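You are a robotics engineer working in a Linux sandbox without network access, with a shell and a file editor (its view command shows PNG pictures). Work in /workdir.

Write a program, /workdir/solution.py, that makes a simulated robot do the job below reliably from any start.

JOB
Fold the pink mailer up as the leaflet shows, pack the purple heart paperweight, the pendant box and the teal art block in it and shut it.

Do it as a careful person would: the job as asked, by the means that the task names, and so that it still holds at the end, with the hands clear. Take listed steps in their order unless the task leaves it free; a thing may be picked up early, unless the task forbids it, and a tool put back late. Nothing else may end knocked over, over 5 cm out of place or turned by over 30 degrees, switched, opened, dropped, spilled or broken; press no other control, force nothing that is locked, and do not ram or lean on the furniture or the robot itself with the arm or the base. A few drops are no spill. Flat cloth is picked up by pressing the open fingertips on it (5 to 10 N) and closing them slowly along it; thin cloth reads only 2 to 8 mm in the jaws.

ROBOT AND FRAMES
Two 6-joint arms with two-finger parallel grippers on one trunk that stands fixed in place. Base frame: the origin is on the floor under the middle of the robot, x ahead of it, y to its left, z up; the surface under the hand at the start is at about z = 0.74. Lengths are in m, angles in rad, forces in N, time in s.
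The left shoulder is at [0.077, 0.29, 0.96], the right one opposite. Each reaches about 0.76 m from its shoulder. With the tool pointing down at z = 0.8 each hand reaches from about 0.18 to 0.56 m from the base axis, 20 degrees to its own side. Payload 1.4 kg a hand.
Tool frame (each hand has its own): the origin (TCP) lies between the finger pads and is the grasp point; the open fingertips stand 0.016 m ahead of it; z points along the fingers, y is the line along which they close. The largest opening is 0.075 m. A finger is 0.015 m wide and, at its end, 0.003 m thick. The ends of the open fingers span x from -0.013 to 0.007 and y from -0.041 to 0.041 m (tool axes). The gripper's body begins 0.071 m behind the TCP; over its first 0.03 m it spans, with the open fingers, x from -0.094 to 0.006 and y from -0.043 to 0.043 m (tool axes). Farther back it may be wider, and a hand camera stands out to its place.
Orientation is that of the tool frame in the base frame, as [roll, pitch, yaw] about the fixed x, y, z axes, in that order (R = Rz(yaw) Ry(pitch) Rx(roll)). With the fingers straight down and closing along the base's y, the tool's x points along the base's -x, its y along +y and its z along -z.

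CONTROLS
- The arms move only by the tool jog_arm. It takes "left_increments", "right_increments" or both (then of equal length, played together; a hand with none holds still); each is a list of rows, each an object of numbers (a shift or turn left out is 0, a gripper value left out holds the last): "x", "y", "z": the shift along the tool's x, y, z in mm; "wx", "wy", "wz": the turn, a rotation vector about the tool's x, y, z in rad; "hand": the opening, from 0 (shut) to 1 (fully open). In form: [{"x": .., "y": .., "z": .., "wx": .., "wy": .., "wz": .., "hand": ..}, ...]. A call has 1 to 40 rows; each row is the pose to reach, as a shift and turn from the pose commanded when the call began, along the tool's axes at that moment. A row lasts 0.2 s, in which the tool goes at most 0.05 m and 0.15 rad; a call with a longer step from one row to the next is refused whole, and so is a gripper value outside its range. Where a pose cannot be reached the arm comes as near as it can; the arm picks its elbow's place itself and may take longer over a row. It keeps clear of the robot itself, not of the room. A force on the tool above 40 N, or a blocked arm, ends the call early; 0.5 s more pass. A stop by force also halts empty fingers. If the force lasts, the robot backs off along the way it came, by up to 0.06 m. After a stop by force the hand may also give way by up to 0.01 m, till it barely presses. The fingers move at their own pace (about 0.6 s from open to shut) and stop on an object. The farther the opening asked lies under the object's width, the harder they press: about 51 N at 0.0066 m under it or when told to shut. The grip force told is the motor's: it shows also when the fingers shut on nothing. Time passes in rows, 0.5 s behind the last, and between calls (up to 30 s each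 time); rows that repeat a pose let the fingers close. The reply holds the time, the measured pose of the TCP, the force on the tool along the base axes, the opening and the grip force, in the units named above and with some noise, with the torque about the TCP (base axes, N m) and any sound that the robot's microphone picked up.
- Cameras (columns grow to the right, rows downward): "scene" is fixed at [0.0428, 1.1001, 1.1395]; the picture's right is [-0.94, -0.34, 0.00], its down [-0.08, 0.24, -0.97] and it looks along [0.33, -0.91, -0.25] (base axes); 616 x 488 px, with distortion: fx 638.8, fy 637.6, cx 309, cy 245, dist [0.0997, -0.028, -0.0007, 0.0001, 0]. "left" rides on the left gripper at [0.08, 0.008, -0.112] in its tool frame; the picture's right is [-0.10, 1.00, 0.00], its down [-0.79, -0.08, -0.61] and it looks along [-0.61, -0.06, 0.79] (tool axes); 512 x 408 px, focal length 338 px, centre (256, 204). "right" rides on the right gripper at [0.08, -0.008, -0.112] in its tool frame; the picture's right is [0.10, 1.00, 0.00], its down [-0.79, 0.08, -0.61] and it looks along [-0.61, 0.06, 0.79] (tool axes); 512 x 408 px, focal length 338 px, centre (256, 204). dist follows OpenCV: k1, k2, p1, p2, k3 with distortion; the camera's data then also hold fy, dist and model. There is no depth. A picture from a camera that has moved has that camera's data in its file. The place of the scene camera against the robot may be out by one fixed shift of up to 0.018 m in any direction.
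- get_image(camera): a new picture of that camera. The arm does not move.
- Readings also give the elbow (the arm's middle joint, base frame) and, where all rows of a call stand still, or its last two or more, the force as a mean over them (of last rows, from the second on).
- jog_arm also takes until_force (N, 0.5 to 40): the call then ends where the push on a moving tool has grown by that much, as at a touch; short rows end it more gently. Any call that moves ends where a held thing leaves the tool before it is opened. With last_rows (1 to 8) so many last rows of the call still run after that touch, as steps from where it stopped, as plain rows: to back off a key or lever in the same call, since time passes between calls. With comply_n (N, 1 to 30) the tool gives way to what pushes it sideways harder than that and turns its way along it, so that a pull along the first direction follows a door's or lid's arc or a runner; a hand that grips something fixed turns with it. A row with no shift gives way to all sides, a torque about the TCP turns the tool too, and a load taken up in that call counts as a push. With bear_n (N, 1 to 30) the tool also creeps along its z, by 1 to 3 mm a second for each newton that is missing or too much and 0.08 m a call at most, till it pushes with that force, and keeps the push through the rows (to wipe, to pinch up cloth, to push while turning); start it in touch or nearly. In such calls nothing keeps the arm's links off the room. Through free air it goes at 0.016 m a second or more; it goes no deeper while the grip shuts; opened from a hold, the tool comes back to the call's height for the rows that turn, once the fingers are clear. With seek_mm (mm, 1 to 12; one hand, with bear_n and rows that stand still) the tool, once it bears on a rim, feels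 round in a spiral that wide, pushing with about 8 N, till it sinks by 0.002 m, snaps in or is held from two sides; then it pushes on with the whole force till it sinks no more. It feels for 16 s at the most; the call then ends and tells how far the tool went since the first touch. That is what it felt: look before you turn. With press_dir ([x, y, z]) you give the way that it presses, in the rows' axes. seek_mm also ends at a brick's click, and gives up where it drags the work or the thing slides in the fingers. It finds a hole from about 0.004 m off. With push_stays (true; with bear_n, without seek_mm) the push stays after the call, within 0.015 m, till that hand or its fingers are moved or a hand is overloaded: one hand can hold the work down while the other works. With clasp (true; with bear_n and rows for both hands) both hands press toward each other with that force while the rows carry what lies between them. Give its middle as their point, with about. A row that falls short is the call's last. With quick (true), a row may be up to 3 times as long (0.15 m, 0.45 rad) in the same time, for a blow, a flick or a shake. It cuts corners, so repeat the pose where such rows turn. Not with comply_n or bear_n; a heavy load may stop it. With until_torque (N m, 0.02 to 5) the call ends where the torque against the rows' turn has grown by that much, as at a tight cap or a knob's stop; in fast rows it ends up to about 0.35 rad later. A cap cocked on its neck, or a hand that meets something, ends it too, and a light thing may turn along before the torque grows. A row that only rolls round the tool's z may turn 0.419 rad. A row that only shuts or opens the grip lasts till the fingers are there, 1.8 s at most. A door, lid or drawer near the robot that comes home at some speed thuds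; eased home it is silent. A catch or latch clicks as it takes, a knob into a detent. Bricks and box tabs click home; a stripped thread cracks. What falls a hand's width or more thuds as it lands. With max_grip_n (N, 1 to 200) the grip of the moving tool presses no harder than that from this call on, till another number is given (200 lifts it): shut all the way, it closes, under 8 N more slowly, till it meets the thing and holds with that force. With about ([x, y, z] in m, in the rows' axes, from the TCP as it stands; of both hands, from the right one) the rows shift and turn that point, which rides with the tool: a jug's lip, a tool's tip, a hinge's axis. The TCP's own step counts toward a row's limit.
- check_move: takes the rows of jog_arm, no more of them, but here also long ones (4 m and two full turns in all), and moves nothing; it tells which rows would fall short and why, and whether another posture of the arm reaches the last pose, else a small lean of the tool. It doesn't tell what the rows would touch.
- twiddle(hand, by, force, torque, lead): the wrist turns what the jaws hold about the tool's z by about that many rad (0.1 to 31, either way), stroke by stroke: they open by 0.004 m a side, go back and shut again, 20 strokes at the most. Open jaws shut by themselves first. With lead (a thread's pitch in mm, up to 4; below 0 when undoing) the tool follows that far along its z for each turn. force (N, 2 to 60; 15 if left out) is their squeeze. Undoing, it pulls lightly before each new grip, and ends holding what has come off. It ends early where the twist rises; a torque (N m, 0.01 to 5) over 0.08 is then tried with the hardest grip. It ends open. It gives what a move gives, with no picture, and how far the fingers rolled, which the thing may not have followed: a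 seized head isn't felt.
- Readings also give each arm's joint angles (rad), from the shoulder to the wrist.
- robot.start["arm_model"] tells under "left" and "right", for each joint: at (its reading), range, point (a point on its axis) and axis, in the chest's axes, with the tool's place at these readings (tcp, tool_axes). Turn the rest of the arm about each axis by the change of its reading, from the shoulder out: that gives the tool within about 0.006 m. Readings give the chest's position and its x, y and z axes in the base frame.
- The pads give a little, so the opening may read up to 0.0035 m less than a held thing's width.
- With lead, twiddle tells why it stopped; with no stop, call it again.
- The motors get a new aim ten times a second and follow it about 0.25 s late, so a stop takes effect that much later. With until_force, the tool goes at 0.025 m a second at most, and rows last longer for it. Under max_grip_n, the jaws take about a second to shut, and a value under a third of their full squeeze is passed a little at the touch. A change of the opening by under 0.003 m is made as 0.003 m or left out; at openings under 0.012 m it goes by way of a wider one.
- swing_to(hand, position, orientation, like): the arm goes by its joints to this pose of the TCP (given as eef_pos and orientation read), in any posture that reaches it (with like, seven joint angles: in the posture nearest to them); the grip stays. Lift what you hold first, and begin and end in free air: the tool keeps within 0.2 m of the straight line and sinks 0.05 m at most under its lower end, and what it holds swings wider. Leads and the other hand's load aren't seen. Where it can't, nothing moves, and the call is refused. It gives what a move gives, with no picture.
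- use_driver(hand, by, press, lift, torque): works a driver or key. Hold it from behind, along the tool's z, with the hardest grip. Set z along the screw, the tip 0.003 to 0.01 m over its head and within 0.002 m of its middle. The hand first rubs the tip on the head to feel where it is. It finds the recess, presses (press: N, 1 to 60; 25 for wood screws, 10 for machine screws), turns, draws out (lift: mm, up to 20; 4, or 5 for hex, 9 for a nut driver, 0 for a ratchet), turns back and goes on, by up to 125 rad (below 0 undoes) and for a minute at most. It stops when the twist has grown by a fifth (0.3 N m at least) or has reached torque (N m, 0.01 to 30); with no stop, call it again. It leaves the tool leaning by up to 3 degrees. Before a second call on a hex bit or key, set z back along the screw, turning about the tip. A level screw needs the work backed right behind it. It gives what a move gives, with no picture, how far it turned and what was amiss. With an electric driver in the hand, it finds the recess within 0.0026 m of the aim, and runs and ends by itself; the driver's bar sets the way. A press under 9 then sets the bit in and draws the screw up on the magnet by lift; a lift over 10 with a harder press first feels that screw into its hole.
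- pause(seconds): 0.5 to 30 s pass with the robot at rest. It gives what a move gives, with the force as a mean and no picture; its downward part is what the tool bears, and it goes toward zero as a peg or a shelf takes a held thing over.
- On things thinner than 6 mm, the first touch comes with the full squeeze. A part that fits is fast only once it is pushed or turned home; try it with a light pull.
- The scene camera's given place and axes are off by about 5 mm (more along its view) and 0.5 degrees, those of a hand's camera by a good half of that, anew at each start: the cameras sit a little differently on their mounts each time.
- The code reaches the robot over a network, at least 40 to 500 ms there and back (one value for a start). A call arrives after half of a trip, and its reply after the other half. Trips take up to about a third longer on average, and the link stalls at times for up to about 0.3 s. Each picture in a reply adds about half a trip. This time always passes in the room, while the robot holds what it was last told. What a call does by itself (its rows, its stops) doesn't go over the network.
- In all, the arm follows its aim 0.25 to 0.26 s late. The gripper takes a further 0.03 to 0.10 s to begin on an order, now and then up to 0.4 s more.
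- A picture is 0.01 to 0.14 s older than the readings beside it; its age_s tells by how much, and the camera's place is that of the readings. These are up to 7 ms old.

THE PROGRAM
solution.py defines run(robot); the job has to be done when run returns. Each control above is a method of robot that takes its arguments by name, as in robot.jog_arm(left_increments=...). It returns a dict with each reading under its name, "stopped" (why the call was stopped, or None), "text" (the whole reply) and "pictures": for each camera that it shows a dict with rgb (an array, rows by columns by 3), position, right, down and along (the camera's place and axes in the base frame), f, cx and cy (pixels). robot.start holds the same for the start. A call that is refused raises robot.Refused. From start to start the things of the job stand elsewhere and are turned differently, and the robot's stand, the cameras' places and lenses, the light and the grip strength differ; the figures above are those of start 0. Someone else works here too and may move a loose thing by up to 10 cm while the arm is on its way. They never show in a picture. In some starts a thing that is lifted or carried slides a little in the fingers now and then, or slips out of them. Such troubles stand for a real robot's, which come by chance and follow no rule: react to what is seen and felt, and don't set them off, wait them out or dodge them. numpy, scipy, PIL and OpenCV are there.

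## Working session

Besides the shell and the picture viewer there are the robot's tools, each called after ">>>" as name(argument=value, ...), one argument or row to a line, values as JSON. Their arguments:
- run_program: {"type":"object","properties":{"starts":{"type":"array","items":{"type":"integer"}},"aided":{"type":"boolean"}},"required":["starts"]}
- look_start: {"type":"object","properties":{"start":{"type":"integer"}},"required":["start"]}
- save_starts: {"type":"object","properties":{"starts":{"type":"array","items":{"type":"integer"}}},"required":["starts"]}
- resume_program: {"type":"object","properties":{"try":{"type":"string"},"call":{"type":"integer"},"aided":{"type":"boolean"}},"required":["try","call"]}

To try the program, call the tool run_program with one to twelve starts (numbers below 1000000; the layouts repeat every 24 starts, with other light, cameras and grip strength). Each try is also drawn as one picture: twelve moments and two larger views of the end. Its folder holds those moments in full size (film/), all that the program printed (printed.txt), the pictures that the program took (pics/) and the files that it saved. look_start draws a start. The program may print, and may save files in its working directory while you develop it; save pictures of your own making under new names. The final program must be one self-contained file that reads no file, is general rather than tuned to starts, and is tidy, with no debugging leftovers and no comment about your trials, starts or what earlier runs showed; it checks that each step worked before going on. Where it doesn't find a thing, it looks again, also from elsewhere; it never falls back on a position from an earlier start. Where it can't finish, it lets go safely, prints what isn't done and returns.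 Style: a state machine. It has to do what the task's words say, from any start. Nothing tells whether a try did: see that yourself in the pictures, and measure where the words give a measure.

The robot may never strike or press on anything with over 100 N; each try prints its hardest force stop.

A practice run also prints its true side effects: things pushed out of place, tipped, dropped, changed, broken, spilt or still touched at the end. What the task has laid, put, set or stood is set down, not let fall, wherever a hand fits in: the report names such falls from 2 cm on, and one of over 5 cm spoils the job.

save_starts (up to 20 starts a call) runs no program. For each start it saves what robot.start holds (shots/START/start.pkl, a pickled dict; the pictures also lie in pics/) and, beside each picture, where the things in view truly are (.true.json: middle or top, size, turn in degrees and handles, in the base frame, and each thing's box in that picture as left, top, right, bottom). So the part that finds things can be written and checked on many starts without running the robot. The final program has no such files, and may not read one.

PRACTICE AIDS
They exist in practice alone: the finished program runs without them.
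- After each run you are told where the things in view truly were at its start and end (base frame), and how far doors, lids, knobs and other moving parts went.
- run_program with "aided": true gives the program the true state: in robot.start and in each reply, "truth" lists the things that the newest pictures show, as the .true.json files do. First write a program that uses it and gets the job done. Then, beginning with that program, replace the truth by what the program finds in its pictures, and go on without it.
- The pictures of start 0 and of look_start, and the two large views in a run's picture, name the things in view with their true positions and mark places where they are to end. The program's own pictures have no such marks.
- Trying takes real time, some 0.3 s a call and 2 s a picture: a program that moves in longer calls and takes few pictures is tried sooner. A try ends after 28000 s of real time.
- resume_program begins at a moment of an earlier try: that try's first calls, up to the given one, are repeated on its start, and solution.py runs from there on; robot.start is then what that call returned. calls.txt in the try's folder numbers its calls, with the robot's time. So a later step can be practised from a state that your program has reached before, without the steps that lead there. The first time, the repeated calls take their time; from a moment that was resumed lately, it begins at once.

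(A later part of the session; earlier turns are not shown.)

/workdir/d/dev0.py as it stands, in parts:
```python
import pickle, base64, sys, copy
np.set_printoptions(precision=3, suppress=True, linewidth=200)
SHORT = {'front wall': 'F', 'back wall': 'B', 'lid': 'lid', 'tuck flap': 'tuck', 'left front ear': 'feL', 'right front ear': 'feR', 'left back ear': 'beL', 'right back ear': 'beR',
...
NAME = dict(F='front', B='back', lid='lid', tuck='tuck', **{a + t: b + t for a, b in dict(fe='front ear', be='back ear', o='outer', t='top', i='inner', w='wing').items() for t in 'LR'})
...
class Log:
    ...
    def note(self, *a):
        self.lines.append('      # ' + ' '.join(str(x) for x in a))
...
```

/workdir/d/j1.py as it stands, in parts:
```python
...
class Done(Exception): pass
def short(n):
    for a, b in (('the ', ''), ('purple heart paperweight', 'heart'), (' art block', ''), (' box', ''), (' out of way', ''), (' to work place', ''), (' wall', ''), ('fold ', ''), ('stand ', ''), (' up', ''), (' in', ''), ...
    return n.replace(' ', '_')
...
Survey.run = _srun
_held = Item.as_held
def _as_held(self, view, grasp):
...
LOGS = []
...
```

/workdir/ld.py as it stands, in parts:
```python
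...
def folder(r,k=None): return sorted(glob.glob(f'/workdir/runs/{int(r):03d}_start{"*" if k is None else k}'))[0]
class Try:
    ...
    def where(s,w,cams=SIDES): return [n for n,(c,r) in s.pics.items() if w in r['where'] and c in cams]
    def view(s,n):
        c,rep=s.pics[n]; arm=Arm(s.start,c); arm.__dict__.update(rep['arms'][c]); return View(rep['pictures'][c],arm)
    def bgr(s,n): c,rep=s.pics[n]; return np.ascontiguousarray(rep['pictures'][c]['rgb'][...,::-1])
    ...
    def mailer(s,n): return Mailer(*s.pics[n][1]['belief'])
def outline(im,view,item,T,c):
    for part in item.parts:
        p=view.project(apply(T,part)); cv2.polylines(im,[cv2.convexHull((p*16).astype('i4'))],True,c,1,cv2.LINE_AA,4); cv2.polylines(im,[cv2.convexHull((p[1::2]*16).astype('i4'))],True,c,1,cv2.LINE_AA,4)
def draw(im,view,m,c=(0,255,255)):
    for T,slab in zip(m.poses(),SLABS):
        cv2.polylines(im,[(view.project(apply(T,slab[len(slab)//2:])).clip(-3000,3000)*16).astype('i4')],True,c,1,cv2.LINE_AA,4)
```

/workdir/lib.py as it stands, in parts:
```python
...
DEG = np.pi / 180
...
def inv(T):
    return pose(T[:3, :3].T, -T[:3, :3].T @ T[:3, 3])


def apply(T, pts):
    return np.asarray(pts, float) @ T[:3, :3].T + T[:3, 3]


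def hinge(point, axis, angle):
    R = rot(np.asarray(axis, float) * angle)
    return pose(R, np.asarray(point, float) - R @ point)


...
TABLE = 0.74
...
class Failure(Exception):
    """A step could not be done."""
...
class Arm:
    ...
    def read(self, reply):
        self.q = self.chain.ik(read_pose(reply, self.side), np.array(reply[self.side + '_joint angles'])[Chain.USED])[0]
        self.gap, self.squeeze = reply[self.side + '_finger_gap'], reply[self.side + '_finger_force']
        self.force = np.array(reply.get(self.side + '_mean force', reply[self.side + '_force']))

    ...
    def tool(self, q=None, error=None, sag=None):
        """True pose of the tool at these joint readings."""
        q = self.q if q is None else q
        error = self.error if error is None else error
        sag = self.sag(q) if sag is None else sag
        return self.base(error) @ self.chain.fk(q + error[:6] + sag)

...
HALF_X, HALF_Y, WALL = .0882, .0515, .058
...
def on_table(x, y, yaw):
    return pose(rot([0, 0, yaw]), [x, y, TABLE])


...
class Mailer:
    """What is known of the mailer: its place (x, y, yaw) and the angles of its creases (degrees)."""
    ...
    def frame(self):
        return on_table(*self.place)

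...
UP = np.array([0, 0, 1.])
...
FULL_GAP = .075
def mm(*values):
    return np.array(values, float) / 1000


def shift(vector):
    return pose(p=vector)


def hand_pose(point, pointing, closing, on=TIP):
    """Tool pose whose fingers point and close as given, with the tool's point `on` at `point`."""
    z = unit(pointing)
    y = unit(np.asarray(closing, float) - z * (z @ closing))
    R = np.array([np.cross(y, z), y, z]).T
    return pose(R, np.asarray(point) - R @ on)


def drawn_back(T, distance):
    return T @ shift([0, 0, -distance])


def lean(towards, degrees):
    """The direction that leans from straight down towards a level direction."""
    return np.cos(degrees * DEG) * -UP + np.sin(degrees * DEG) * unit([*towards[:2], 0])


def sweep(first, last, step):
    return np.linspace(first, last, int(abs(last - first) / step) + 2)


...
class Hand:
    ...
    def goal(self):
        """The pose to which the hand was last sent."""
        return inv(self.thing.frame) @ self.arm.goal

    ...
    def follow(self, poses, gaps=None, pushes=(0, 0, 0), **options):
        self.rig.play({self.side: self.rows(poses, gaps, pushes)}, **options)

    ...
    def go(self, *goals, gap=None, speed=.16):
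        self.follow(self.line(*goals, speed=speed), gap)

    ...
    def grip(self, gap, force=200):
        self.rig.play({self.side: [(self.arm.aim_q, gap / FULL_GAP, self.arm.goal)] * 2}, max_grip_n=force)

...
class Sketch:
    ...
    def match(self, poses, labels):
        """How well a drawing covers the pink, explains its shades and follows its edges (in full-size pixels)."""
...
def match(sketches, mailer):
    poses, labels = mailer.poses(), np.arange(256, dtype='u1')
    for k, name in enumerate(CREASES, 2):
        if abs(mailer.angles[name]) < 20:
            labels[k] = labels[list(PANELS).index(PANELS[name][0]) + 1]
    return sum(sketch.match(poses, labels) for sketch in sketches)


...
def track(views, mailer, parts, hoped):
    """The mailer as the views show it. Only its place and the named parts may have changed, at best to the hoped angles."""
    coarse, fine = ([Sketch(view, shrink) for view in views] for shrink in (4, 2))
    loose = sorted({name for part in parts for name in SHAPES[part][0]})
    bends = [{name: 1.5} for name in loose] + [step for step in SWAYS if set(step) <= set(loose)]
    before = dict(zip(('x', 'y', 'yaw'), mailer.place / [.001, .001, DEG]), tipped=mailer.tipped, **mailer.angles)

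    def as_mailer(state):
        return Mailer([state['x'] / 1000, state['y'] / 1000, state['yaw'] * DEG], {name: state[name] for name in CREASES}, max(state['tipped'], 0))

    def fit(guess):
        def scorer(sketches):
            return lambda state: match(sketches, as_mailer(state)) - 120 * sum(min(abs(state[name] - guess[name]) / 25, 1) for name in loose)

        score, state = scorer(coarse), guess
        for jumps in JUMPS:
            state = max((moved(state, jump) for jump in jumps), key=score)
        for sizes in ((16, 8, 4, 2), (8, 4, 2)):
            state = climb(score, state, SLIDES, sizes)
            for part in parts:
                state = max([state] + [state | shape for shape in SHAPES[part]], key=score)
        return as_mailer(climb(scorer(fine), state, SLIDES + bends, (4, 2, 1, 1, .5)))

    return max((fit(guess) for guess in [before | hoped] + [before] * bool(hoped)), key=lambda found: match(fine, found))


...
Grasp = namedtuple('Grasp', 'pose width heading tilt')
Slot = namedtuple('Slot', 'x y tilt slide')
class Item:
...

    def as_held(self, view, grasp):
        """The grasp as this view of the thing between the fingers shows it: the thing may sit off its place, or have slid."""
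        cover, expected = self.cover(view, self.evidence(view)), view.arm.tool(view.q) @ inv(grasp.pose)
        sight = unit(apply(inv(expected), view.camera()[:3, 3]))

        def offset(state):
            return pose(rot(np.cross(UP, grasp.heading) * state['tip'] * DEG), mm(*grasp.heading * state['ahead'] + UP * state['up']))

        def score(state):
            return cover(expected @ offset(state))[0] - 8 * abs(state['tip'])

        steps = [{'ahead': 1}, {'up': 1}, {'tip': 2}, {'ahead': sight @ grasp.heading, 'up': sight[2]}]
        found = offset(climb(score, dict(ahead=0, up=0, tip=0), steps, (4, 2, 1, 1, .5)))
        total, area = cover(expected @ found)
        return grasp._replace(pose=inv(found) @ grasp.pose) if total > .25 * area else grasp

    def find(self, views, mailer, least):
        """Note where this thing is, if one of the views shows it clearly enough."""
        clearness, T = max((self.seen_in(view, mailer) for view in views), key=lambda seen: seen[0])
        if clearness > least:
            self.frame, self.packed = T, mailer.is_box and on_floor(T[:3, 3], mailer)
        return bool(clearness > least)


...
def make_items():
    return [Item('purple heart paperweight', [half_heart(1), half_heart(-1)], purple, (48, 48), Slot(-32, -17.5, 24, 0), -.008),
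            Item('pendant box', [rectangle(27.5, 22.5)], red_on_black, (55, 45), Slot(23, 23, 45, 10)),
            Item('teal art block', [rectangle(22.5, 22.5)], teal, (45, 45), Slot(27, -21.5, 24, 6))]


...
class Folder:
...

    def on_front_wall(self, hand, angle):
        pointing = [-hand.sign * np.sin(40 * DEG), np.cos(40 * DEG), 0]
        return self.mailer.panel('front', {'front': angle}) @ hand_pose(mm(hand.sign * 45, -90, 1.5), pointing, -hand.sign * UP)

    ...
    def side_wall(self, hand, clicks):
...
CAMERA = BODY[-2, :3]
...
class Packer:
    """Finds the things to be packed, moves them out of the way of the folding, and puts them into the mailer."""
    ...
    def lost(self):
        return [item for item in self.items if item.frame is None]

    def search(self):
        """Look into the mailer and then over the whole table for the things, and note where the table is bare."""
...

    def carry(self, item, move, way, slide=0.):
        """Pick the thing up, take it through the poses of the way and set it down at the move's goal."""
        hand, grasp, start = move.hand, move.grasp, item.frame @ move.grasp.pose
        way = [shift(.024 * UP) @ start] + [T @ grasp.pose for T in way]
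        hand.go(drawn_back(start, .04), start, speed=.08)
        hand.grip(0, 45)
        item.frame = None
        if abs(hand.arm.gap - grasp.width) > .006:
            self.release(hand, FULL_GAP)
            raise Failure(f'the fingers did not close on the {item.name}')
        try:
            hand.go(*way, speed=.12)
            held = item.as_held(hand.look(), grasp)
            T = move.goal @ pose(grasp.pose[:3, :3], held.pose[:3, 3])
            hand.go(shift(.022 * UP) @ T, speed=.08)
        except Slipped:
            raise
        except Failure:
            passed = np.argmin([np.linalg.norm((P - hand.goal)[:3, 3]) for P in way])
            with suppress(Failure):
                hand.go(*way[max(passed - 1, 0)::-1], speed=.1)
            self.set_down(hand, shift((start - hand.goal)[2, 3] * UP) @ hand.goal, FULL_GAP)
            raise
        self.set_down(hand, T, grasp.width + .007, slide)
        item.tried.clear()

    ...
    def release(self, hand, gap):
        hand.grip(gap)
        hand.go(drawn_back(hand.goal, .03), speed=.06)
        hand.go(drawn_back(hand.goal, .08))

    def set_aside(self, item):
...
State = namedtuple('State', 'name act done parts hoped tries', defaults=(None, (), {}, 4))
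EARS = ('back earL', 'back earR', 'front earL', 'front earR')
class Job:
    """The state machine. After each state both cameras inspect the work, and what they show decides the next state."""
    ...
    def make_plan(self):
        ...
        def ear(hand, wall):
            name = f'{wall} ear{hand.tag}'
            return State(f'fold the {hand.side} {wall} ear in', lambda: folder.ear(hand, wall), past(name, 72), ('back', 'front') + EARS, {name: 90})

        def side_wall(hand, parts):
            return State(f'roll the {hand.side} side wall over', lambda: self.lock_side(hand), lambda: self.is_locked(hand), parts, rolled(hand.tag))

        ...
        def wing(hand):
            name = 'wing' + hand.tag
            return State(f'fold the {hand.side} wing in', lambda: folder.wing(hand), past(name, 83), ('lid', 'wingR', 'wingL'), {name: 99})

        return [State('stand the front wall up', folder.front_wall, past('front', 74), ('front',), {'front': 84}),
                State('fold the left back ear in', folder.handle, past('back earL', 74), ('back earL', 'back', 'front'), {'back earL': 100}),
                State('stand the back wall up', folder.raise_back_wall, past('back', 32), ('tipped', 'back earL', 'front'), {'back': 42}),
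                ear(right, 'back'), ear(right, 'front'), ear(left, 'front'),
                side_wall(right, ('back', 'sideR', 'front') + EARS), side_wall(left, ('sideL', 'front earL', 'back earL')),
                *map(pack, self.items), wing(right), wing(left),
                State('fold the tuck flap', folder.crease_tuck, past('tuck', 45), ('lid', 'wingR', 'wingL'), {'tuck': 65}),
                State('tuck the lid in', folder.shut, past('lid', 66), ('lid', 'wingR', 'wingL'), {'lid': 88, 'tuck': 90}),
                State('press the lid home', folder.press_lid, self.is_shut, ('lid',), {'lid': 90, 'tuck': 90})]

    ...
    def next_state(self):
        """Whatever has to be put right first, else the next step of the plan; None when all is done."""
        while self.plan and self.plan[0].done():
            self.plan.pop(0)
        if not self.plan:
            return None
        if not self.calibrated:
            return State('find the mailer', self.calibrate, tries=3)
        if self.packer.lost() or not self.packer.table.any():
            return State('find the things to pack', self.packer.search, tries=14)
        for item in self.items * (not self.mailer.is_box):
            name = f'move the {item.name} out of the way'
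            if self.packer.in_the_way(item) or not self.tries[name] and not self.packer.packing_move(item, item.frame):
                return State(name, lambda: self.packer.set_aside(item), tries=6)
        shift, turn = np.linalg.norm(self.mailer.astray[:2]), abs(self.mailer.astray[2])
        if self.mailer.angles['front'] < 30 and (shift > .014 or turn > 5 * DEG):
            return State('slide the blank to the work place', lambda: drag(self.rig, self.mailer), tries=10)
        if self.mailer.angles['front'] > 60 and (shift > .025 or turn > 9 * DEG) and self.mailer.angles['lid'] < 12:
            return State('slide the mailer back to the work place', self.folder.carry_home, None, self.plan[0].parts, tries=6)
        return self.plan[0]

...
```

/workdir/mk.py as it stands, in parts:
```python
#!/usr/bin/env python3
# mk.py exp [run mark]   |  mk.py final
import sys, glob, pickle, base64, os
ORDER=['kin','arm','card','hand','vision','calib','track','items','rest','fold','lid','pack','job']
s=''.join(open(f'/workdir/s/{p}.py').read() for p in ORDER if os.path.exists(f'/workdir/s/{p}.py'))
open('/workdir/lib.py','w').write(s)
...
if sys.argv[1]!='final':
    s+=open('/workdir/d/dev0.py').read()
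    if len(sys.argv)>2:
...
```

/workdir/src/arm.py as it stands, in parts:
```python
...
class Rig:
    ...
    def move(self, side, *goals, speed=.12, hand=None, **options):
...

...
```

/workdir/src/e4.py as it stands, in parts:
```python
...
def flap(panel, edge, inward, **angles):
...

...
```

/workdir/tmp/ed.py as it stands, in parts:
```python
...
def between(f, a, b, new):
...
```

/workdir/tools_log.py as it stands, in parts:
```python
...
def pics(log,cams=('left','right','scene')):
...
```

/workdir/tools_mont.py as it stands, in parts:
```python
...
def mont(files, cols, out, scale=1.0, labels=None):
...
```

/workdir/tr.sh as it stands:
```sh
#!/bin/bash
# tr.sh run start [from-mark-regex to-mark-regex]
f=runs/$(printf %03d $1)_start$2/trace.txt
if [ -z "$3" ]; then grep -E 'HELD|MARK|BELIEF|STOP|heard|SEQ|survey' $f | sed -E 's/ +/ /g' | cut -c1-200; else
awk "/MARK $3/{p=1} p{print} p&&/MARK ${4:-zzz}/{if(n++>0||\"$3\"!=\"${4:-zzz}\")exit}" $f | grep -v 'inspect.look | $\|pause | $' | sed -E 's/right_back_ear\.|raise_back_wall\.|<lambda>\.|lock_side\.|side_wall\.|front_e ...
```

View /workdir/runs/079_start5/film.png

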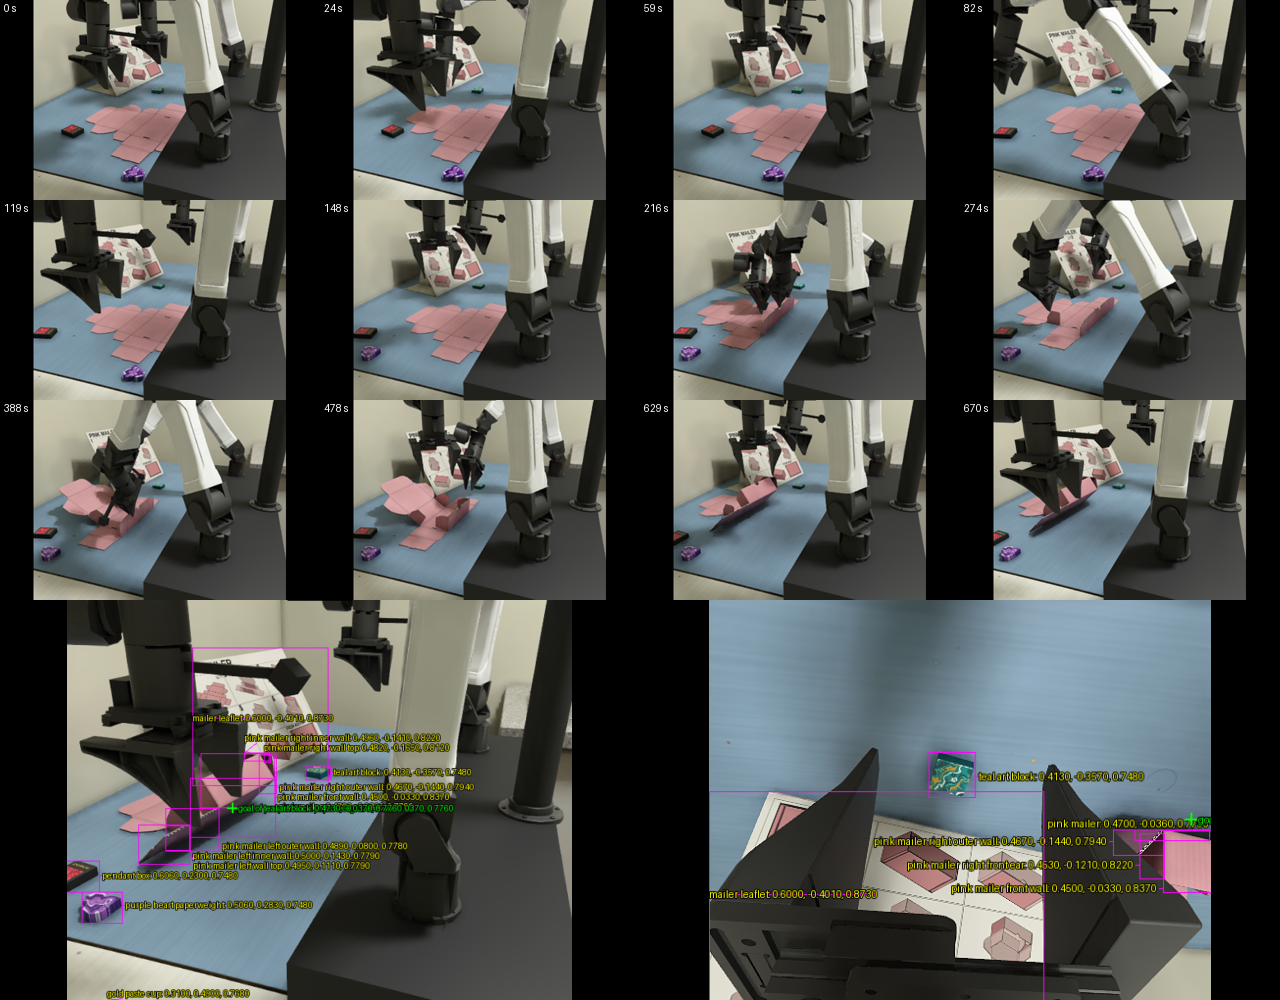

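```bash
cd /workdir; cat ld.py; cat > tmp/t7.py <<'EOF'
# t7.py run:start ... : re-track all inspections with the present plan's parts; show errors vs truth
from ld import *
from multiprocessing import Pool
cv2.setNumThreads(1)
exec(open('d/dev0.py').read().split('HIDE')[0].split('np.set_printoptions')[1].split('\n',1)[1])
src=open('d/j1.py').read(); exec(src[src.index('def short'):src.index('_run =')])
pat=os.environ.get('PAT','.')
def one(a):
    t=Try(*a); out=[]
    class R: start=t.start
    J=Job(R); plan={short(s.name):s for s in J.plan}
    ms=sorted(t.marks.items(),key=lambda kv:kv[1]['n'])
    for (k,mk),(k2,mk2) in zip(ms,ms[1:]):
        nm=k.rstrip('0123456789')
        if nm not in plan or not re.search(pat,k): continue
        ns=[n for n in sorted(t.pics) if mk['n']<n<=mk2['n'] and 'inspect' in t.pics[n][1]['where']][-2:]
        if len(ns)<2: continue
        rep=t.pics[ns[-1]][1]; m=Mailer(*rep['belief'],mk['state']['tipped']); t0=time.time()
        f=track([t.view(n) for n in ns],m,plan[nm].parts,plan[nm].hoped)
        kn={NAME[s]:v for s,v in rep['known'].items()}
        bad=' '.join(f'{n}={f.angles[n]:.0f}/{v:.0f}' for n,v in kn.items() if abs(f.angles[n]-v)>12)
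        if bad or abs(f.tipped-rep['M'][3])>4 or os.environ.get('ALL'): out.append(f"{k}: tip {f.tipped:.0f}/{rep['M'][3]} {bad} place {np.round(f.place/[.001,.001,DEG])} {time.time()-t0:.0f}s")
    return f'{a}: '+'\n    '.join(out)
with Pool(2) as p:
    for s in p.imap(one,[tuple(map(int,k.split(':'))) for k in sys.argv[1:]]): print(s)
EOF
./py - <<'EOF'
from tmp.ed import *
sub('job', "('back', 'front') + EARS, {name: 90})", "('tipped', 'back', 'front') + EARS, {name: 90})")
sub('job', "side_wall(right, ('back', 'sideR', 'front') + EARS)", "side_wall(right, ('tipped', 'back', 'sideR', 'front') + EARS)")
EOF
./py mk.py lib; sed -i '1a import re,time,os' tmp/t7.py; ALL=1 PAT=roll_right_side1 ./py tmp/t7.py 79:5; PAT='ear|roll|back' ./py tmp/t7.py 78:0 78:5 78:6 78:7 78:8 78:9
```

```text
# load a try: views with the arm state of that moment
import sys,glob,pickle; sys.path.insert(0,'/workdir')
from lib import *
from tools_mont import mont
def folder(r,k=None): return sorted(glob.glob(f'/workdir/runs/{int(r):03d}_start{"*" if k is None else k}'))[0]
class Try:
    def __init__(s,r,k=None):
        s.d=folder(r,k); s.log=pickle.load(open(s.d+'/log.pkl','rb')); s.marks=pickle.load(open(s.d+'/marks.pkl','rb')); s.start=next(iter(s.marks.values()))['start']
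        s.pics={rep['n']:(k['camera'],rep) for n,k,rep in s.log[1:] if n=='get_image'}
    def where(s,w,cams=SIDES): return [n for n,(c,r) in s.pics.items() if w in r['where'] and c in cams]
    def view(s,n):
        c,rep=s.pics[n]; arm=Arm(s.start,c); arm.__dict__.update(rep['arms'][c]); return View(rep['pictures'][c],arm)
    def bgr(s,n): c,rep=s.pics[n]; return np.ascontiguousarray(rep['pictures'][c]['rgb'][...,::-1])
    def truth(s,n): return {t['name']:t for t in s.pics[n][1].get('truth',[])}
    def mailer(s,n): return Mailer(*s.pics[n][1]['belief'])
def outline(im,view,item,T,c):
    for part in item.parts:
        p=view.project(apply(T,part)); cv2.polylines(im,[cv2.convexHull((p*16).astype('i4'))],True,c,1,cv2.LINE_AA,4); cv2.polylines(im,[cv2.convexHull((p[1::2]*16).astype('i4'))],True,c,1,cv2.LINE_AA,4)
def draw(im,view,m,c=(0,255,255)):
    for T,slab in zip(m.poses(),SLABS):
        cv2.polylines(im,[(view.project(apply(T,slab[len(slab)//2:])).clip(-3000,3000)*16).astype('i4')],True,c,1,cv2.LINE_AA,4)
(79, 5): roll_right_side1: tip 4/44 back earR=102/82 topR=90/46 innerR=92/62 back=-12/44 front=63/82 place [458.  -5. -94.] 7s
(78, 0): 
(78, 5): 
(78, 6): 
(78, 7): roll_left_side1: tip 0/0 topL=59/41 innerL=43/58 place [414.  -3. -90.] 5s
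    roll_left_side2: tip 0/0 topL=57/39 innerL=39/56 place [419.  -2. -90.] 5s
    roll_left_side3: tip 0/0 topL=14/37 innerL=70/52 place [418.  -2. -89.] 5s
    roll_left_side4: tip 0/0 topL=76/38 innerL=20/52 place [419.  -1. -88.] 5s
(78, 8): 
(78, 9): 
```

```bash
cd /workdir; ./py - <<'EOF'
from tmp.ed import *
sub('track', """    return max((fit(guess) for guess in [before | hoped] + [before] * bool(hoped)), key=lambda found: match(fine, found))""",
"""    guesses = [before | hoped] + [before] * bool(hoped) + [before | hoped | {'back': 42, 'tipped': 42}] * ('tipped' in parts)
    return max(map(fit, guesses), key=lambda found: match(fine, found))""")
EOF
./py mk.py lib; ALL=1 PAT=roll_right_side1 ./py tmp/t7.py 79:5; PAT='ear|roll|back' ./py tmp/t7.py 78:0 78:5 78:6 78:8 78:9; cat s/rest.py
```

```text
(79, 5): roll_right_side1: tip 42/44 topR=81/46 innerR=103/62 front earL=72/94 place [405.  10. -94.] 10s
(78, 0): 
(78, 5): 
(78, 6): 
(78, 8): 
(78, 9): 


DRAG_POINTS = mm(*[(x * sign, y, 3) for x, y in ((0, -85), (105, -75), (60, -80), (120, 0), (105, 78), (50, 80), (98, 160), (0, 160)) for sign in (1, -1)])


def handiness(frame, pair):
    """How well the left and the right hand can bear on these two points of the blank."""
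    left, right = apply(frame, pair)
    beyond = sum(max(.33 - x, x - .5, 0) + max(sign * y - .04, 0) for (x, y, _), sign in ((left, -1), (right, 1)))
    return min(left[1] - right[1], .2) - 2 * beyond - .2 * np.linalg.norm(np.mean(pair, 0) - mm(0, 45, 3))


def drag(rig, mailer, press=9.):
    """Slide the flat blank towards the work place, with a fingertip of each hand on it."""
    place = mailer.place + mailer.astray / np.ceil(abs(mailer.astray[2]) / (50 * DEG) + 1e-9)
    first, last = mailer.frame, on_table(*place)
    points = max(product(DRAG_POINTS, repeat=2), key=lambda pair: min(handiness(blend(first, last, s), pair) for s in (0, .5, 1)))
    hands = [Hand(rig, side, ROOM) for side in SIDES]
    ways = [[hand_pose(apply(blend(first, last, s), point), lean([.6, hand.sign, 0], 12), Y) for s in np.linspace(0, 1, 14)] for hand, point in zip(hands, points)]
    pushes = [press * (.65 * unit(way[-1][:3, 3] - way[0][:3, 3] + 1e-6) - UP) for way in ways]

    def both(rows):
        rig.play({hand.side: rows(hand, way, push) for hand, way, push in zip(hands, ways, pushes)})

    for hand, way in zip(hands, ways):
        hand.swing(shift(.06 * UP) @ way[0])
    both(lambda hand, way, _: hand.rows(hand.line(shift(.006 * UP) @ way[0]), 0.))
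    both(lambda hand, way, _: hand.rows([shift(.003 * UP) @ way[0], way[0], way[0]], pushes=np.outer([0, -.5, -1], press * UP)))
    both(lambda hand, way, push: hand.rows(way, pushes=push))
    for _ in range(2):
        for hand, way, push in zip(hands, ways, pushes):
            aside = (push + 150 * (apply(way[-1], TIP) - hand.where()))[:2]
            push[:2] = aside * min(1, .8 * press / np.linalg.norm(aside))
        both(lambda hand, way, push: hand.rows([way[-1]] * 2, pushes=push))
    both(lambda hand, way, _: hand.rows([way[-1]] + hand.line(shift(.08 * UP) @ way[-1])))
    mailer.place = place
```

```bash
cd /workdir; ./py - <<'EOF'
from tmp.ed import *
sub('fold', "    def on_front_wall(self, hand, angle):", '''    def set_level(self):
        """Press a mailer that has tipped over backwards down again, by its left flap."""
        def at(tipped):
            return hand_pose(apply(hinge(HALF_Y * Y, -X, tipped * DEG), mm(-130, -25, 3)), lean(X, 15), Y)

        first = self.mailer.tipped + 8
        self.left.go(shift(.06 * UP) @ at(first), at(first), gap=0)
        self.left.follow([at(a) for a in sweep(first, 0, 2.5)] + [at(0)] * 5)
        self.left.go(shift(.05 * UP) @ at(0), speed=.04)
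        self.mailer.tipped = 0.

    def on_front_wall(self, hand, angle):''')
sub('job', """        if self.packer.lost() or""", """        if self.mailer.tipped > 10:
            return State('set the mailer level', self.folder.set_level, None, ('tipped', 'back', 'front', 'sideR') + EARS, tries=5)
        if self.packer.lost() or""")
EOF
FAULT=seat ./py mk.py j1 078_start5 roll_right_side1
```

```text
resume 078_start5 272
```

>>> resume_program(
  try="078_start5",
  call=272,
  aided=true,
)

```text
start 5: the program ran to its end; ended at 934 s after 264 calls; force stops 0; side effects: none; picture: runs/080_start5/film.png
truly, at the start (base frame, m): pink mailer middle [0.28, 0.03, 0.741], turned -96.0 degrees; purple heart paperweight middle [0.25, 0.289, 0.748], turned 17.0 degrees; pink mailer inside top [0.284, 0.029, 0.743], turned -96.0 degrees; pendant box middle [0.528, 0.16, 0.748], turned -102.0 degrees; teal art block middle [0.398, -0.298, 0.748], turned -91.0 degrees; pink mailer right back ear middle [0.347, -0.086, 0.741], turned to 0.0 degrees (shut 90.0, open 0.0); pink mailer right wall top middle [0.264, -0.119, 0.741], turned to -0.0 degrees (shut 90.0, open 0.0); pink mailer left wall top middle [0.297, 0.179, 0.741], turned to -0.0 degrees (shut 90.0, open 0.0); pink mailer left inner wall middle [0.3, 0.21, 0.741], turned to -0.0 degrees (shut 90.0, open 0.0); pink mailer right outer wall middle [0.268, -0.087, 0.741], turned to -0.0 degrees (shut 90.0, open 0.0); pink mailer right inner wall middle [0.261, -0.151, 0.741], turned to -0.0 degrees (shut 90.0, open 0.0); pink mailer left back ear middle [0.371, 0.128, 0.741], turned to 0.0 degrees (shut 90.0, open 0.0); pink mailer left outer wall middle [0.293, 0.146, 0.741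], turned to -0.0 degrees (shut 90.0, open 0.0); pink mailer right lid wing middle [0.428, -0.085, 0.741], turned to 0.0 degrees (shut 90.0, open 0.0); pink mailer left lid wing middle [0.45, 0.11, 0.741], turned to 0.0 degrees (shut 90.0, open 0.0); pink mailer left front ear middle [0.213, 0.145, 0.741], turned to -0.0 degrees (shut 90.0, open 0.0)
truly, at the end (base frame, m): pink mailer middle [0.242, 0.391, 0.741], turned -111.0 degrees; purple heart paperweight middle [0.267, 0.395, 0.751], turned -99.0 degrees; pendant box middle [0.601, 0.197, 0.748], turned -76.0 degrees; teal art block middle [0.413, -0.357, 0.748], turned -102.0 degrees; pink mailer tuck flap middle [0.291, 0.372, 0.925], turned to -0.0 degrees (shut 90.0, open 0.0); pink mailer lid middle [0.291, 0.373, 0.849], turned to 0.1 degrees (shut 90.0, open 0.0); pink mailer right lid wing middle [0.256, 0.281, 0.85], turned to 0.4 degrees (shut 90.0, open 0.0); pink mailer left lid wing middle [0.326, 0.464, 0.85], turned to 0.1 degrees (shut 90.0, open 0.0); pink mailer right wall top middle [0.211, 0.312, 0.8], turned to 78.8 degrees (shut 90.0, open 0.0); pink mailer back wall middle [0.29, 0.373, 0.771], turned to 89.4 degrees (shut 90.0, open 0.0); pink mailer left wall top middle [0.272, 0.471, 0.8], turned to 82.3 degrees (shut 90.0, open 0.0); pink mailer right inner wall middle [0.213, 0.315, 0.773], turned to 100.3 degrees (shut 90.0, open 0.0); pink mailer right outer wall middle [0.21, 0.309, 0.771], turned to 89.6 degrees (shut 90.0, open 0.0); pink mailer front wall middle [0.193, 0.41, 0.77], turned to 89.4 degrees (shut 90.0, open 0.0); pink mailer left outer wall middle [0.273, 0.474, 0.771], turned to 89.6 degrees (shut 90.0, open 0.0); gold paste cup middle [0.31, 0.491, 0.769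], turned -42.0 degrees
truly, parts that move: pink mailer right back ear turns from 90 (shut) to 0 (open) degrees: 0 at the start, 0 to 89.7 on the way, 89.5 at the end; pink mailer right wall top turns from 90 (shut) to 0 (open) degrees: -0 at the start, -0 to 87.5 on the way, 78.8 at the end; pink mailer left wall top turns from 90 (shut) to 0 (open) degrees: -0 at the start, -0.1 to 84.9 on the way, 82.3 at the end; pink mailer left inner wall turns from 90 (shut) to 0 (open) degrees: -0 at the start, -0 to 111.3 on the way, 96.6 at the end; pink mailer right outer wall turns from 90 (shut) to 0 (open) degrees: -0 at the start, -0 to 90.2 on the way, 89.6 at the end; pink mailer right inner wall turns from 90 (shut) to 0 (open) degrees: -0 at the start, -0 to 112.8 on the way, 100.3 at the end; pink mailer left back ear turns from 90 (shut) to 0 (open) degrees: 0 at the start, 0 to 93 on the way, 89.4 at the end; pink mailer left outer wall turns from 90 (shut) to 0 (open) degrees: -0 at the start, -0 to 90.2 on the way, 89.6 at the end
Trying to find the things to pack: the left hand cannot reach [0.495 0.159 0.971]
Trying to find the things to pack: the left hand cannot reach [0.483 0.124 0.971]
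Trying to find the things to pack: the left hand cannot reach [0.477 0.126 0.971]
Trying to find the things to pack: the left hand cannot reach [0.477 0.127 0.971]
Trying to find the things to pack: the left hand cannot reach [0.483 0.125 0.971]
Trying to find the things to pack: the left hand cannot reach [0.482 0.125 0.971]
Trying to find the things to pack: the left hand cannot reach [0.485 0.124 0.971]
Trying to find the things to pack: the left hand cannot reach [0.502 0.118 0.971]
Trying to find the things to pack: the left hand cannot reach [0.502 0.118 0.971]
Trying to find the things to pack: the left hand cannot reach [0.503 0.118 0.971]
Trying to find the things to pack: the left hand cannot reach [0.504 0.118 0.971]
Trying to find the things to pack: the left hand cannot reach [0.504 0.117 0.971]
Trying to find the things to pack: the left hand cannot reach [0.503 0.119 0.971]
Stopped: could not find the things to pack. Not done: pack the purple heart paperweight; pack the pendant box; pack the teal art block; fold the right wing in; fold the left wing in; fold the tuck flap; tuck the lid in; press the lid home
```

```bash
cd /workdir; ./tr.sh 80 5 | head -24; W=170 ./tr.sh 80 5 pack_heart1 find_things_to_pack2 | head -40
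```

```text
MARK roll_right_side1 272
 # BELIEF [408. 13. -93.] front=81 back=42 back earR=80 outerR=50 topR=81 innerR=104 front earL=70 tip=42 [[512, 290, -1], [594, 199, 13], [411, -361, 78]] cpu 11
MARK set_mailer_level1 304
 # BELIEF [404. 13. -93.] back=46 front earR=84 back earR=82 outerR=50 topR=40 innerR=69 front earL=82 tip=0 [[512, 290, -1], [595, 197, -167], [411, -361, 78]] cpu 7
MARK roll_right_side2 311
 322 604 lock_side.side_wall._fseat.seat | tR=82 iR=99 F=88 heard: click |r [ 82 -10 12] d[-2 2 3] g9.5/6 F10
 # BELIEF [404. 15. -92.] front=94 topR=79 innerR=100 front earL=84 tip=0 [[512, 290, -1], [594, 199, 13], [411, -361, 78]] cpu 12
MARK roll_left_side1 333
 # BELIEF [405. 13. -92.] front=94 topR=79 innerR=100 front earL=84 back earL=94 outerL=50 topL=63 innerL=52 tip=0 [[512, 290, -1], [594, 199, 14], [411, -361, 78]] cpu 6
MARK roll_left_side2 360
 370 707 lock_side.side_wall._fseat.seat | iL=97 tL=83 heard: click |l [-84 -8 12] d[0 4 3] g9.5/5 F8
 # BELIEF [405. 11. -92.] front=94 topR=79 innerR=100 front earL=86 back earL=97 topL=77 innerL=110 tip=0 [[512, 290, -1], [595, 199, 14], [411, -361, 78]] cpu 6
MARK pack_heart1 381
 # HELD purp ahead 3.8 up -2.1 tip 0 nominal [-32. -15. 74.] seen [-32. -11. 72.] true [-23. -26. 78.] 
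 # BELIEF [ 460. 83. -139.] front=94 topR=79 innerR=100 front earL=86 back earL=97 topL=77 innerL=110 tip=0 [None, [594, 198, 12], [411, -361, 78]] cpu 2
MARK find_things_to_pack2 400
 # BELIEF [ 754. -7. -174.] front=94 topR=79 innerR=100 front earL=86 back earL=97 topL=77 innerL=110 tip=0 [None, [594, 197, -169], [411, -361, 78]] cpu 1
MARK find_things_to_pack3 410
 # BELIEF [ 759. -2. -178.] front=94 topR=79 innerR=100 front earL=86 back earL=97 topL=77 innerL=110 tip=0 [None, [593, 197, -168], [411, -361, 78]] cpu 1
MARK find_things_to_pack4 420
 # BELIEF [ 760. 0. -178.] front=94 topR=79 innerR=100 front earL=86 back earL=97 topL=77 innerL=110 tip=0 [None, [593, 198, 11], [411, -361, 78]] cpu 1
MARK find_things_to_pack5 430
 # BELIEF [ 753. -6. -174.] front=94 topR=79 innerR=100 front earL=86 back earL=97 topL=77 innerL=110 tip=0 [None, [594, 198, 14], [411, -361, 78]] cpu 1
MARK find_things_to_pack6 440
MARK pack_heart1 381
 382 729 reach_for.park.swing.swing | 
 383 730 reach_for.park.swing.swing | 
 384 731 pack.reach_for.swing.swing | 
 385 733 pack.reach_for | |l [-283 63 70] d[-1 1 2] g74.9/0 F1
 386 0 pack.reach_for.look | 
 387 735 pack.carry | |l [-283 90 4] d[ 0 -1 0] g74.9/0 F3
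 388 737 pack.carry.grip | |l [-283 93 4] d[0 1 0] g46.9/42 F2
 389 742 pack.carry purp=(385, 35, 826, -47.0, 0) | |l [-32 -20 80] d[0 0 2] g46.9/42 F2
 390 0 pack.carry.look | 
 # HELD purp ahead 3.8 up -2.1 tip 0 nominal [-32. -15. 74.] seen [-32. -11. 72.] true [-23. -26. 78.] 
 391 743 pack.carry purp=(382, 38, 779, -48.0, 0) | |l [-32 -24 33] d[0 0 2] g46.9/41 F1
 392 745 pack.carry.set_down purp=(382, 37, 758, -48.0, 0) | |l [-32 -25 12] d[0 0 1] g46.9/41 F1
 393 746 pack.carry.set_down purp=(382, 38, 755, -48.0, 0) | M=408,11,-92,t0 |l [-32 -24 8] d[0 0 1] g46.9/42 F1
 394 747 carry.set_down.release.grip purp=(382, 38, 751, -48.0, 0) | M=408,10,-91,t0 |l [-33 -24 8] d[-1 0 1] g52.2/0 F1
 395 749 pack.carry.set_down.release purp=(369, 38, 774, -48.0, 0) | M=395,10,-91,t0 |l [-32 -36 32] d[ 0 0 -3] g52.2/0 F2
 396 750 pack.carry.set_down.release purp=(335, 40, 849, -48.0, 1) | M=361,12,-91,t1 |l [-32 -71 106] d[ 0 -2 -1] g52.2/0 F1
 397 753 inspect.rest | |r [180 -59 215] d[ 2 -2 0] g74.9/0 F2
 398 760 inspect.rest purp=(339, 164, 956, -98.0, 15) | M=333,128,-140,t15 |l [-153 -69 213] d[-1 0 -2] g52.5/0 F1
 # BELIEF [ 460. 83. -139.] front=94 topR=79 innerR=100 front earL=86 back earL=97 topL=77 innerL=110 tip=0 [None, [594, 198, 12], [411, -361, 78]] cpu 2
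MARK find_things_to_pack2 400
```

```bash
cd /workdir; ./py - <<'EOF'
from ld import *
t=Try(80,5)
ims=[t.bgr(n) for n in (390,399,400)]
im=ims[0]; v=t.view(390); draw(im,v,t.mailer(390))
mont(ims,3,'tmp/m1.png',1,['390','399','400'])
for n,k,r in t.log[1:]:
    if 392<=r['n']<=398: print(r['n'],[round(x['hand'],2) for x in k.get('left_increments',[])][:3],r['left_finger_gap'],r['left_finger_force'],r['left_force'],[l for l in r['text'].split('\n') if not l.startswith(('left','right','chest','clock'))])
EOF
```

```text
392 [0.0, 0.0, 0.0] 0.0469 41.4 [0.7, 0.0, 0.5] []
393 [0.0, 0.0, 0.0] 0.0469 41.5 [0.4, -0.2, 1.3] []
394 [0.73, 0.73] 0.0522 0.0 [-0.4, 0.1, 1.3] []
395 [0.73, 0.73, 0.73] 0.0522 0.1 [1.9, -0.4, -0.6] []
396 [0.73, 0.73, 0.73] 0.0522 0.1 [0.6, -0.2, -1.2] []
397 [] 0.0522 0.1 [1.0, -0.6, -1.9] []
398 [1.0, 1.0, 1.0] 0.0525 0.1 [-0.3, -0.1, -1.2] []
```

View /workdir/tmp/m1.png

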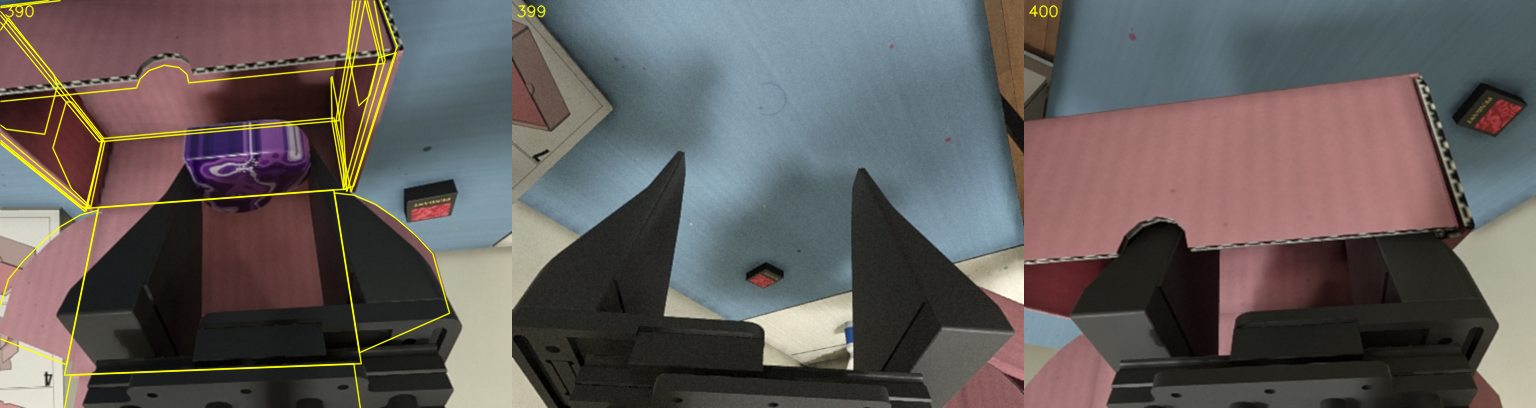

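```bash
cd /workdir; cat > tmp/h1.py <<'EOF'
from ld import *
ims=[];labs=[]
for a in sys.argv[1:]:
    t=Try(*map(int,a.split(':')))
    for n in t.where('pack.carry.look'):
        rep=t.pics[n][1]; it=next(i for i in make_items() if i.name==rep['item']); g=Grasp(*rep['grasp']); v=t.view(n); m=t.mailer(n)
        h=it.as_held(v,g); im=t.bgr(n).copy(); tool=v.arm.tool(v.q)
        outline(im,v,it,tool@inv(g.pose),(0,255,255)); outline(im,v,it,tool@inv(h.pose),(0,255,0))
        ims.append(cv2.resize(im[70:270,130:380],None,fx=2,fy=2,interpolation=cv2.INTER_CUBIC)); labs.append(f'{a} {n}')
mont(ims,min(3,len(ims)),'tmp/m1.png',1,labs)
EOF
./py tmp/h1.py 80:5
```

```text
(no output)
```

View /workdir/tmp/m1.png

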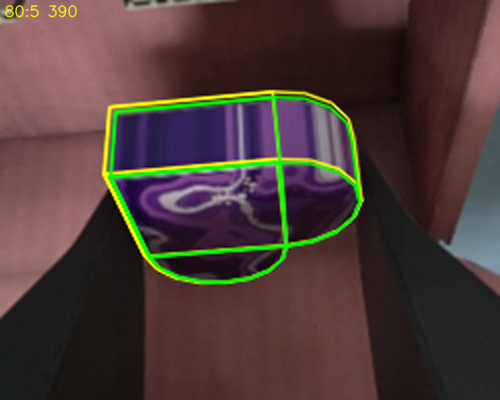

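```bash
cd /workdir; cat > tmp/e3.py <<'EOF'
from tmp.ed import *
between('items', "    def as_held(self", "    def find(self", "")
sub('items', "Slot(-32, -17.5, 24, 0)", "Slot(-32, -14, 24, 0)")
sub('items', "Slot(23, 23, 45, 10)", "Slot(24, 25, 45, 7)")
sub('items', "Slot(27, -21.5, 24, 6)", "Slot(27, -21.5, 20, 4)")
between('pack', "    def carry(self", "        except Slipped:", '''    def pick(self, item, move):
        """Take hold of the thing. A touch on the table tells how far along the camera's line of sight it really lies."""
        hand, grasp = move.hand, move.grasp
        T, sight = item.frame @ grasp.pose, apply(hand.goal, CAMERA) - item.frame[:3, 3]
        hand.go(drawn_back(T, .04), T, speed=.08)
        hand.follow([shift(-.003 * UP) @ T] * 5, pushes=np.outer([.3, .7, 1, 1, 1], -6 * UP))
        height = np.clip(hand.where()[2] - TABLE - .004 * np.sin(grasp.tilt * DEG), -.008, .008)
        T = shift(sight * height / sight[2]) @ T
        hand.follow([shift((height + .003) * UP) @ hand.goal] * 2 + [T] * 3)
        hand.grip(0, 45)
        item.frame = None
        if abs(hand.arm.gap - grasp.width) > .006:
            self.release(hand, FULL_GAP)
            raise Failure(f'the fingers did not close on the {item.name}')
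        return T

    def carry(self, item, move, way, slide=0.):
        """Pick the thing up, take it through the poses of the way and set it down at the move's goal."""
        hand, grasp, start = move.hand, move.grasp, self.pick(item, move)
        way = [shift(.024 * UP) @ start] + [T @ grasp.pose for T in way]
        T = move.goal @ grasp.pose
        try:
            hand.go(*way, speed=.12)
            hand.go(shift(.022 * UP) @ T, speed=.08)
''')
sub('pack', """        hand.grip(gap)
        hand.go(drawn_back(hand.goal, .03), speed=.06)""", """        hand.grip(gap)
        if hand.arm.gap < gap - .0015:  # the fingers are wedged between walls
            hand.grip(hand.arm.gap - .003)
        hand.go(drawn_back(hand.goal, .03), speed=.06)""")
s=open('d/j1.py').read(); i=s.index('_held = Item'); j=s.index("FAULT = ")
s=s[:i]+'''_pick = Packer.pick
def _dpick(self, item, move):
    T0 = item.frame @ move.grasp.pose; T = _pick(self, item, move); LOGS[-1].note('HELD', item.name[:4], 'tilt', move.grasp.tilt, 'corr', np.round((T - T0)[:3, 3] * 1e3, 1)); return T
Packer.pick = _dpick
_sd = Packer.set_down
def _dsd(self, hand, T, gap, slide=0.):
    _sd(self, hand, T, gap, slide); L = LOGS[-1]
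    if self.mailer.is_box and L.M:
        L.note('HELD placed', {k: np.round(apply(inv(on_table(L.M[0], L.M[1], L.M[2] * DEG)), np.array(L.shown[k][:3]) / 1e3) * 1e3).astype(int).tolist() + [L.shown[k][4]] for k in ('purp', 'pend', 'teal') if k in L.shown and abs(L.shown[k][1] / 1e3 - L.M[1]) < .09})
Packer.set_down = _dsd
'''+s[j:]
open('d/j1.py','w').write(s)
EOF
./py tmp/e3.py; ./py mk.py lib; ./py tmp/p1.py | grep -c None; ./py mk.py j1 080_start5 pack_heart1
```

```text
0
resume 080_start5 381
```

>>> resume_program(
  try="080_start5",
  call=381,
  aided=true,
)

```text
start 5: the program ran to its end; ended at 1034 s after 154 calls; force stops 0; side effects: none; picture: runs/081_start5/film.png
truly, at the start (base frame, m): pink mailer middle [0.28, 0.03, 0.741], turned -96.0 degrees; purple heart paperweight middle [0.25, 0.289, 0.748], turned 17.0 degrees; pink mailer inside top [0.284, 0.029, 0.743], turned -96.0 degrees; pendant box middle [0.528, 0.16, 0.748], turned -102.0 degrees; teal art block middle [0.398, -0.298, 0.748], turned -91.0 degrees; pink mailer right back ear middle [0.347, -0.086, 0.741], turned to 0.0 degrees (shut 90.0, open 0.0); pink mailer right wall top middle [0.264, -0.119, 0.741], turned to -0.0 degrees (shut 90.0, open 0.0); pink mailer left wall top middle [0.297, 0.179, 0.741], turned to -0.0 degrees (shut 90.0, open 0.0); pink mailer left inner wall middle [0.3, 0.21, 0.741], turned to -0.0 degrees (shut 90.0, open 0.0); pink mailer right outer wall middle [0.268, -0.087, 0.741], turned to -0.0 degrees (shut 90.0, open 0.0); pink mailer right inner wall middle [0.261, -0.151, 0.741], turned to -0.0 degrees (shut 90.0, open 0.0); pink mailer left back ear middle [0.371, 0.128, 0.741], turned to 0.0 degrees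 (shut 90.0, open 0.0); pink mailer left outer wall middle [0.293, 0.146, 0.741], turned to -0.0 degrees (shut 90.0, open 0.0); pink mailer right lid wing middle [0.428, -0.085, 0.741], turned to 0.0 degrees (shut 90.0, open 0.0); pink mailer left lid wing middle [0.45, 0.11, 0.741], turned to 0.0 degrees (shut 90.0, open 0.0); pink mailer left front ear middle [0.213, 0.145, 0.741], turned to -0.0 degrees (shut 90.0, open 0.0)
truly, at the end (base frame, m): pink mailer middle [0.414, 0.01, 0.741], turned -94.0 degrees; pink mailer left wall top middle [0.419, 0.095, 0.799], turned to 92.9 degrees (shut 90.0, open 0.0); pink mailer right wall top middle [0.409, -0.075, 0.799], turned to 94.8 degrees (shut 90.0, open 0.0); pink mailer left lid wing middle [0.42, 0.084, 0.776], turned to 97.1 degrees (shut 90.0, open 0.0); pink mailer left outer wall middle [0.42, 0.098, 0.771], turned to 89.5 degrees (shut 90.0, open 0.0); pink mailer left inner wall middle [0.419, 0.091, 0.771], turned to 86.4 degrees (shut 90.0, open 0.0); pink mailer right outer wall middle [0.409, -0.079, 0.771], turned to 89.5 degrees (shut 90.0, open 0.0); pink mailer right lid wing middle [0.41, -0.065, 0.776], turned to 96.7 degrees (shut 90.0, open 0.0); pink mailer right inner wall middle [0.409, -0.072, 0.771], turned to 84.4 degrees (shut 90.0, open 0.0); pink mailer lid middle [0.415, 0.01, 0.797], turned to 91.5 degrees (shut 90.0, open 0.0); pink mailer front wall middle [0.362, 0.013, 0.77], turned to 89.3 degrees (shut 90.0, open 0.0); pink mailer tuck flap middle [0.365, 0.013, 0.769], turned to 88.1 degrees (shut 90.0, open 0.0); pink mailer back wall middle [0.465, 0.006, 0.771], turned to 91.2 degrees (shut 90.0, open 0.0); mailer leaflet middle [0.6, -0.401, 0.873], turned -101.0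 degrees; gold paste cup middle [0.31, 0.49, 0.768], turned -40.0 degrees; alcohol dropper middle [0.559, 0.49, 0.789], turned -90.0 degrees
truly, parts that move: pink mailer right back ear turns from 90 (shut) to 0 (open) degrees: 0 at the start, 0 to 89.7 on the way, 89.5 at the end; pink mailer right wall top turns from 90 (shut) to 0 (open) degrees: -0 at the start, -0 to 95.2 on the way, 94.8 at the end; pink mailer left wall top turns from 90 (shut) to 0 (open) degrees: -0 at the start, -0.1 to 94.6 on the way, 92.9 at the end; pink mailer left inner wall turns from 90 (shut) to 0 (open) degrees: -0 at the start, -0 to 111.3 on the way, 86.4 at the end; pink mailer right outer wall turns from 90 (shut) to 0 (open) degrees: -0 at the start, -0 to 90.2 on the way, 89.5 at the end; pink mailer right inner wall turns from 90 (shut) to 0 (open) degrees: -0 at the start, -0 to 112.8 on the way, 84.4 at the end; pink mailer left back ear turns from 90 (shut) to 0 (open) degrees: 0 at the start, 0 to 93 on the way, 89.5 at the end; pink mailer left outer wall turns from 90 (shut) to 0 (open) degrees: -0 at the start, -0 to 90.4 on the way, 89.5 at the end
The mailer is folded, packed and shut.
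```

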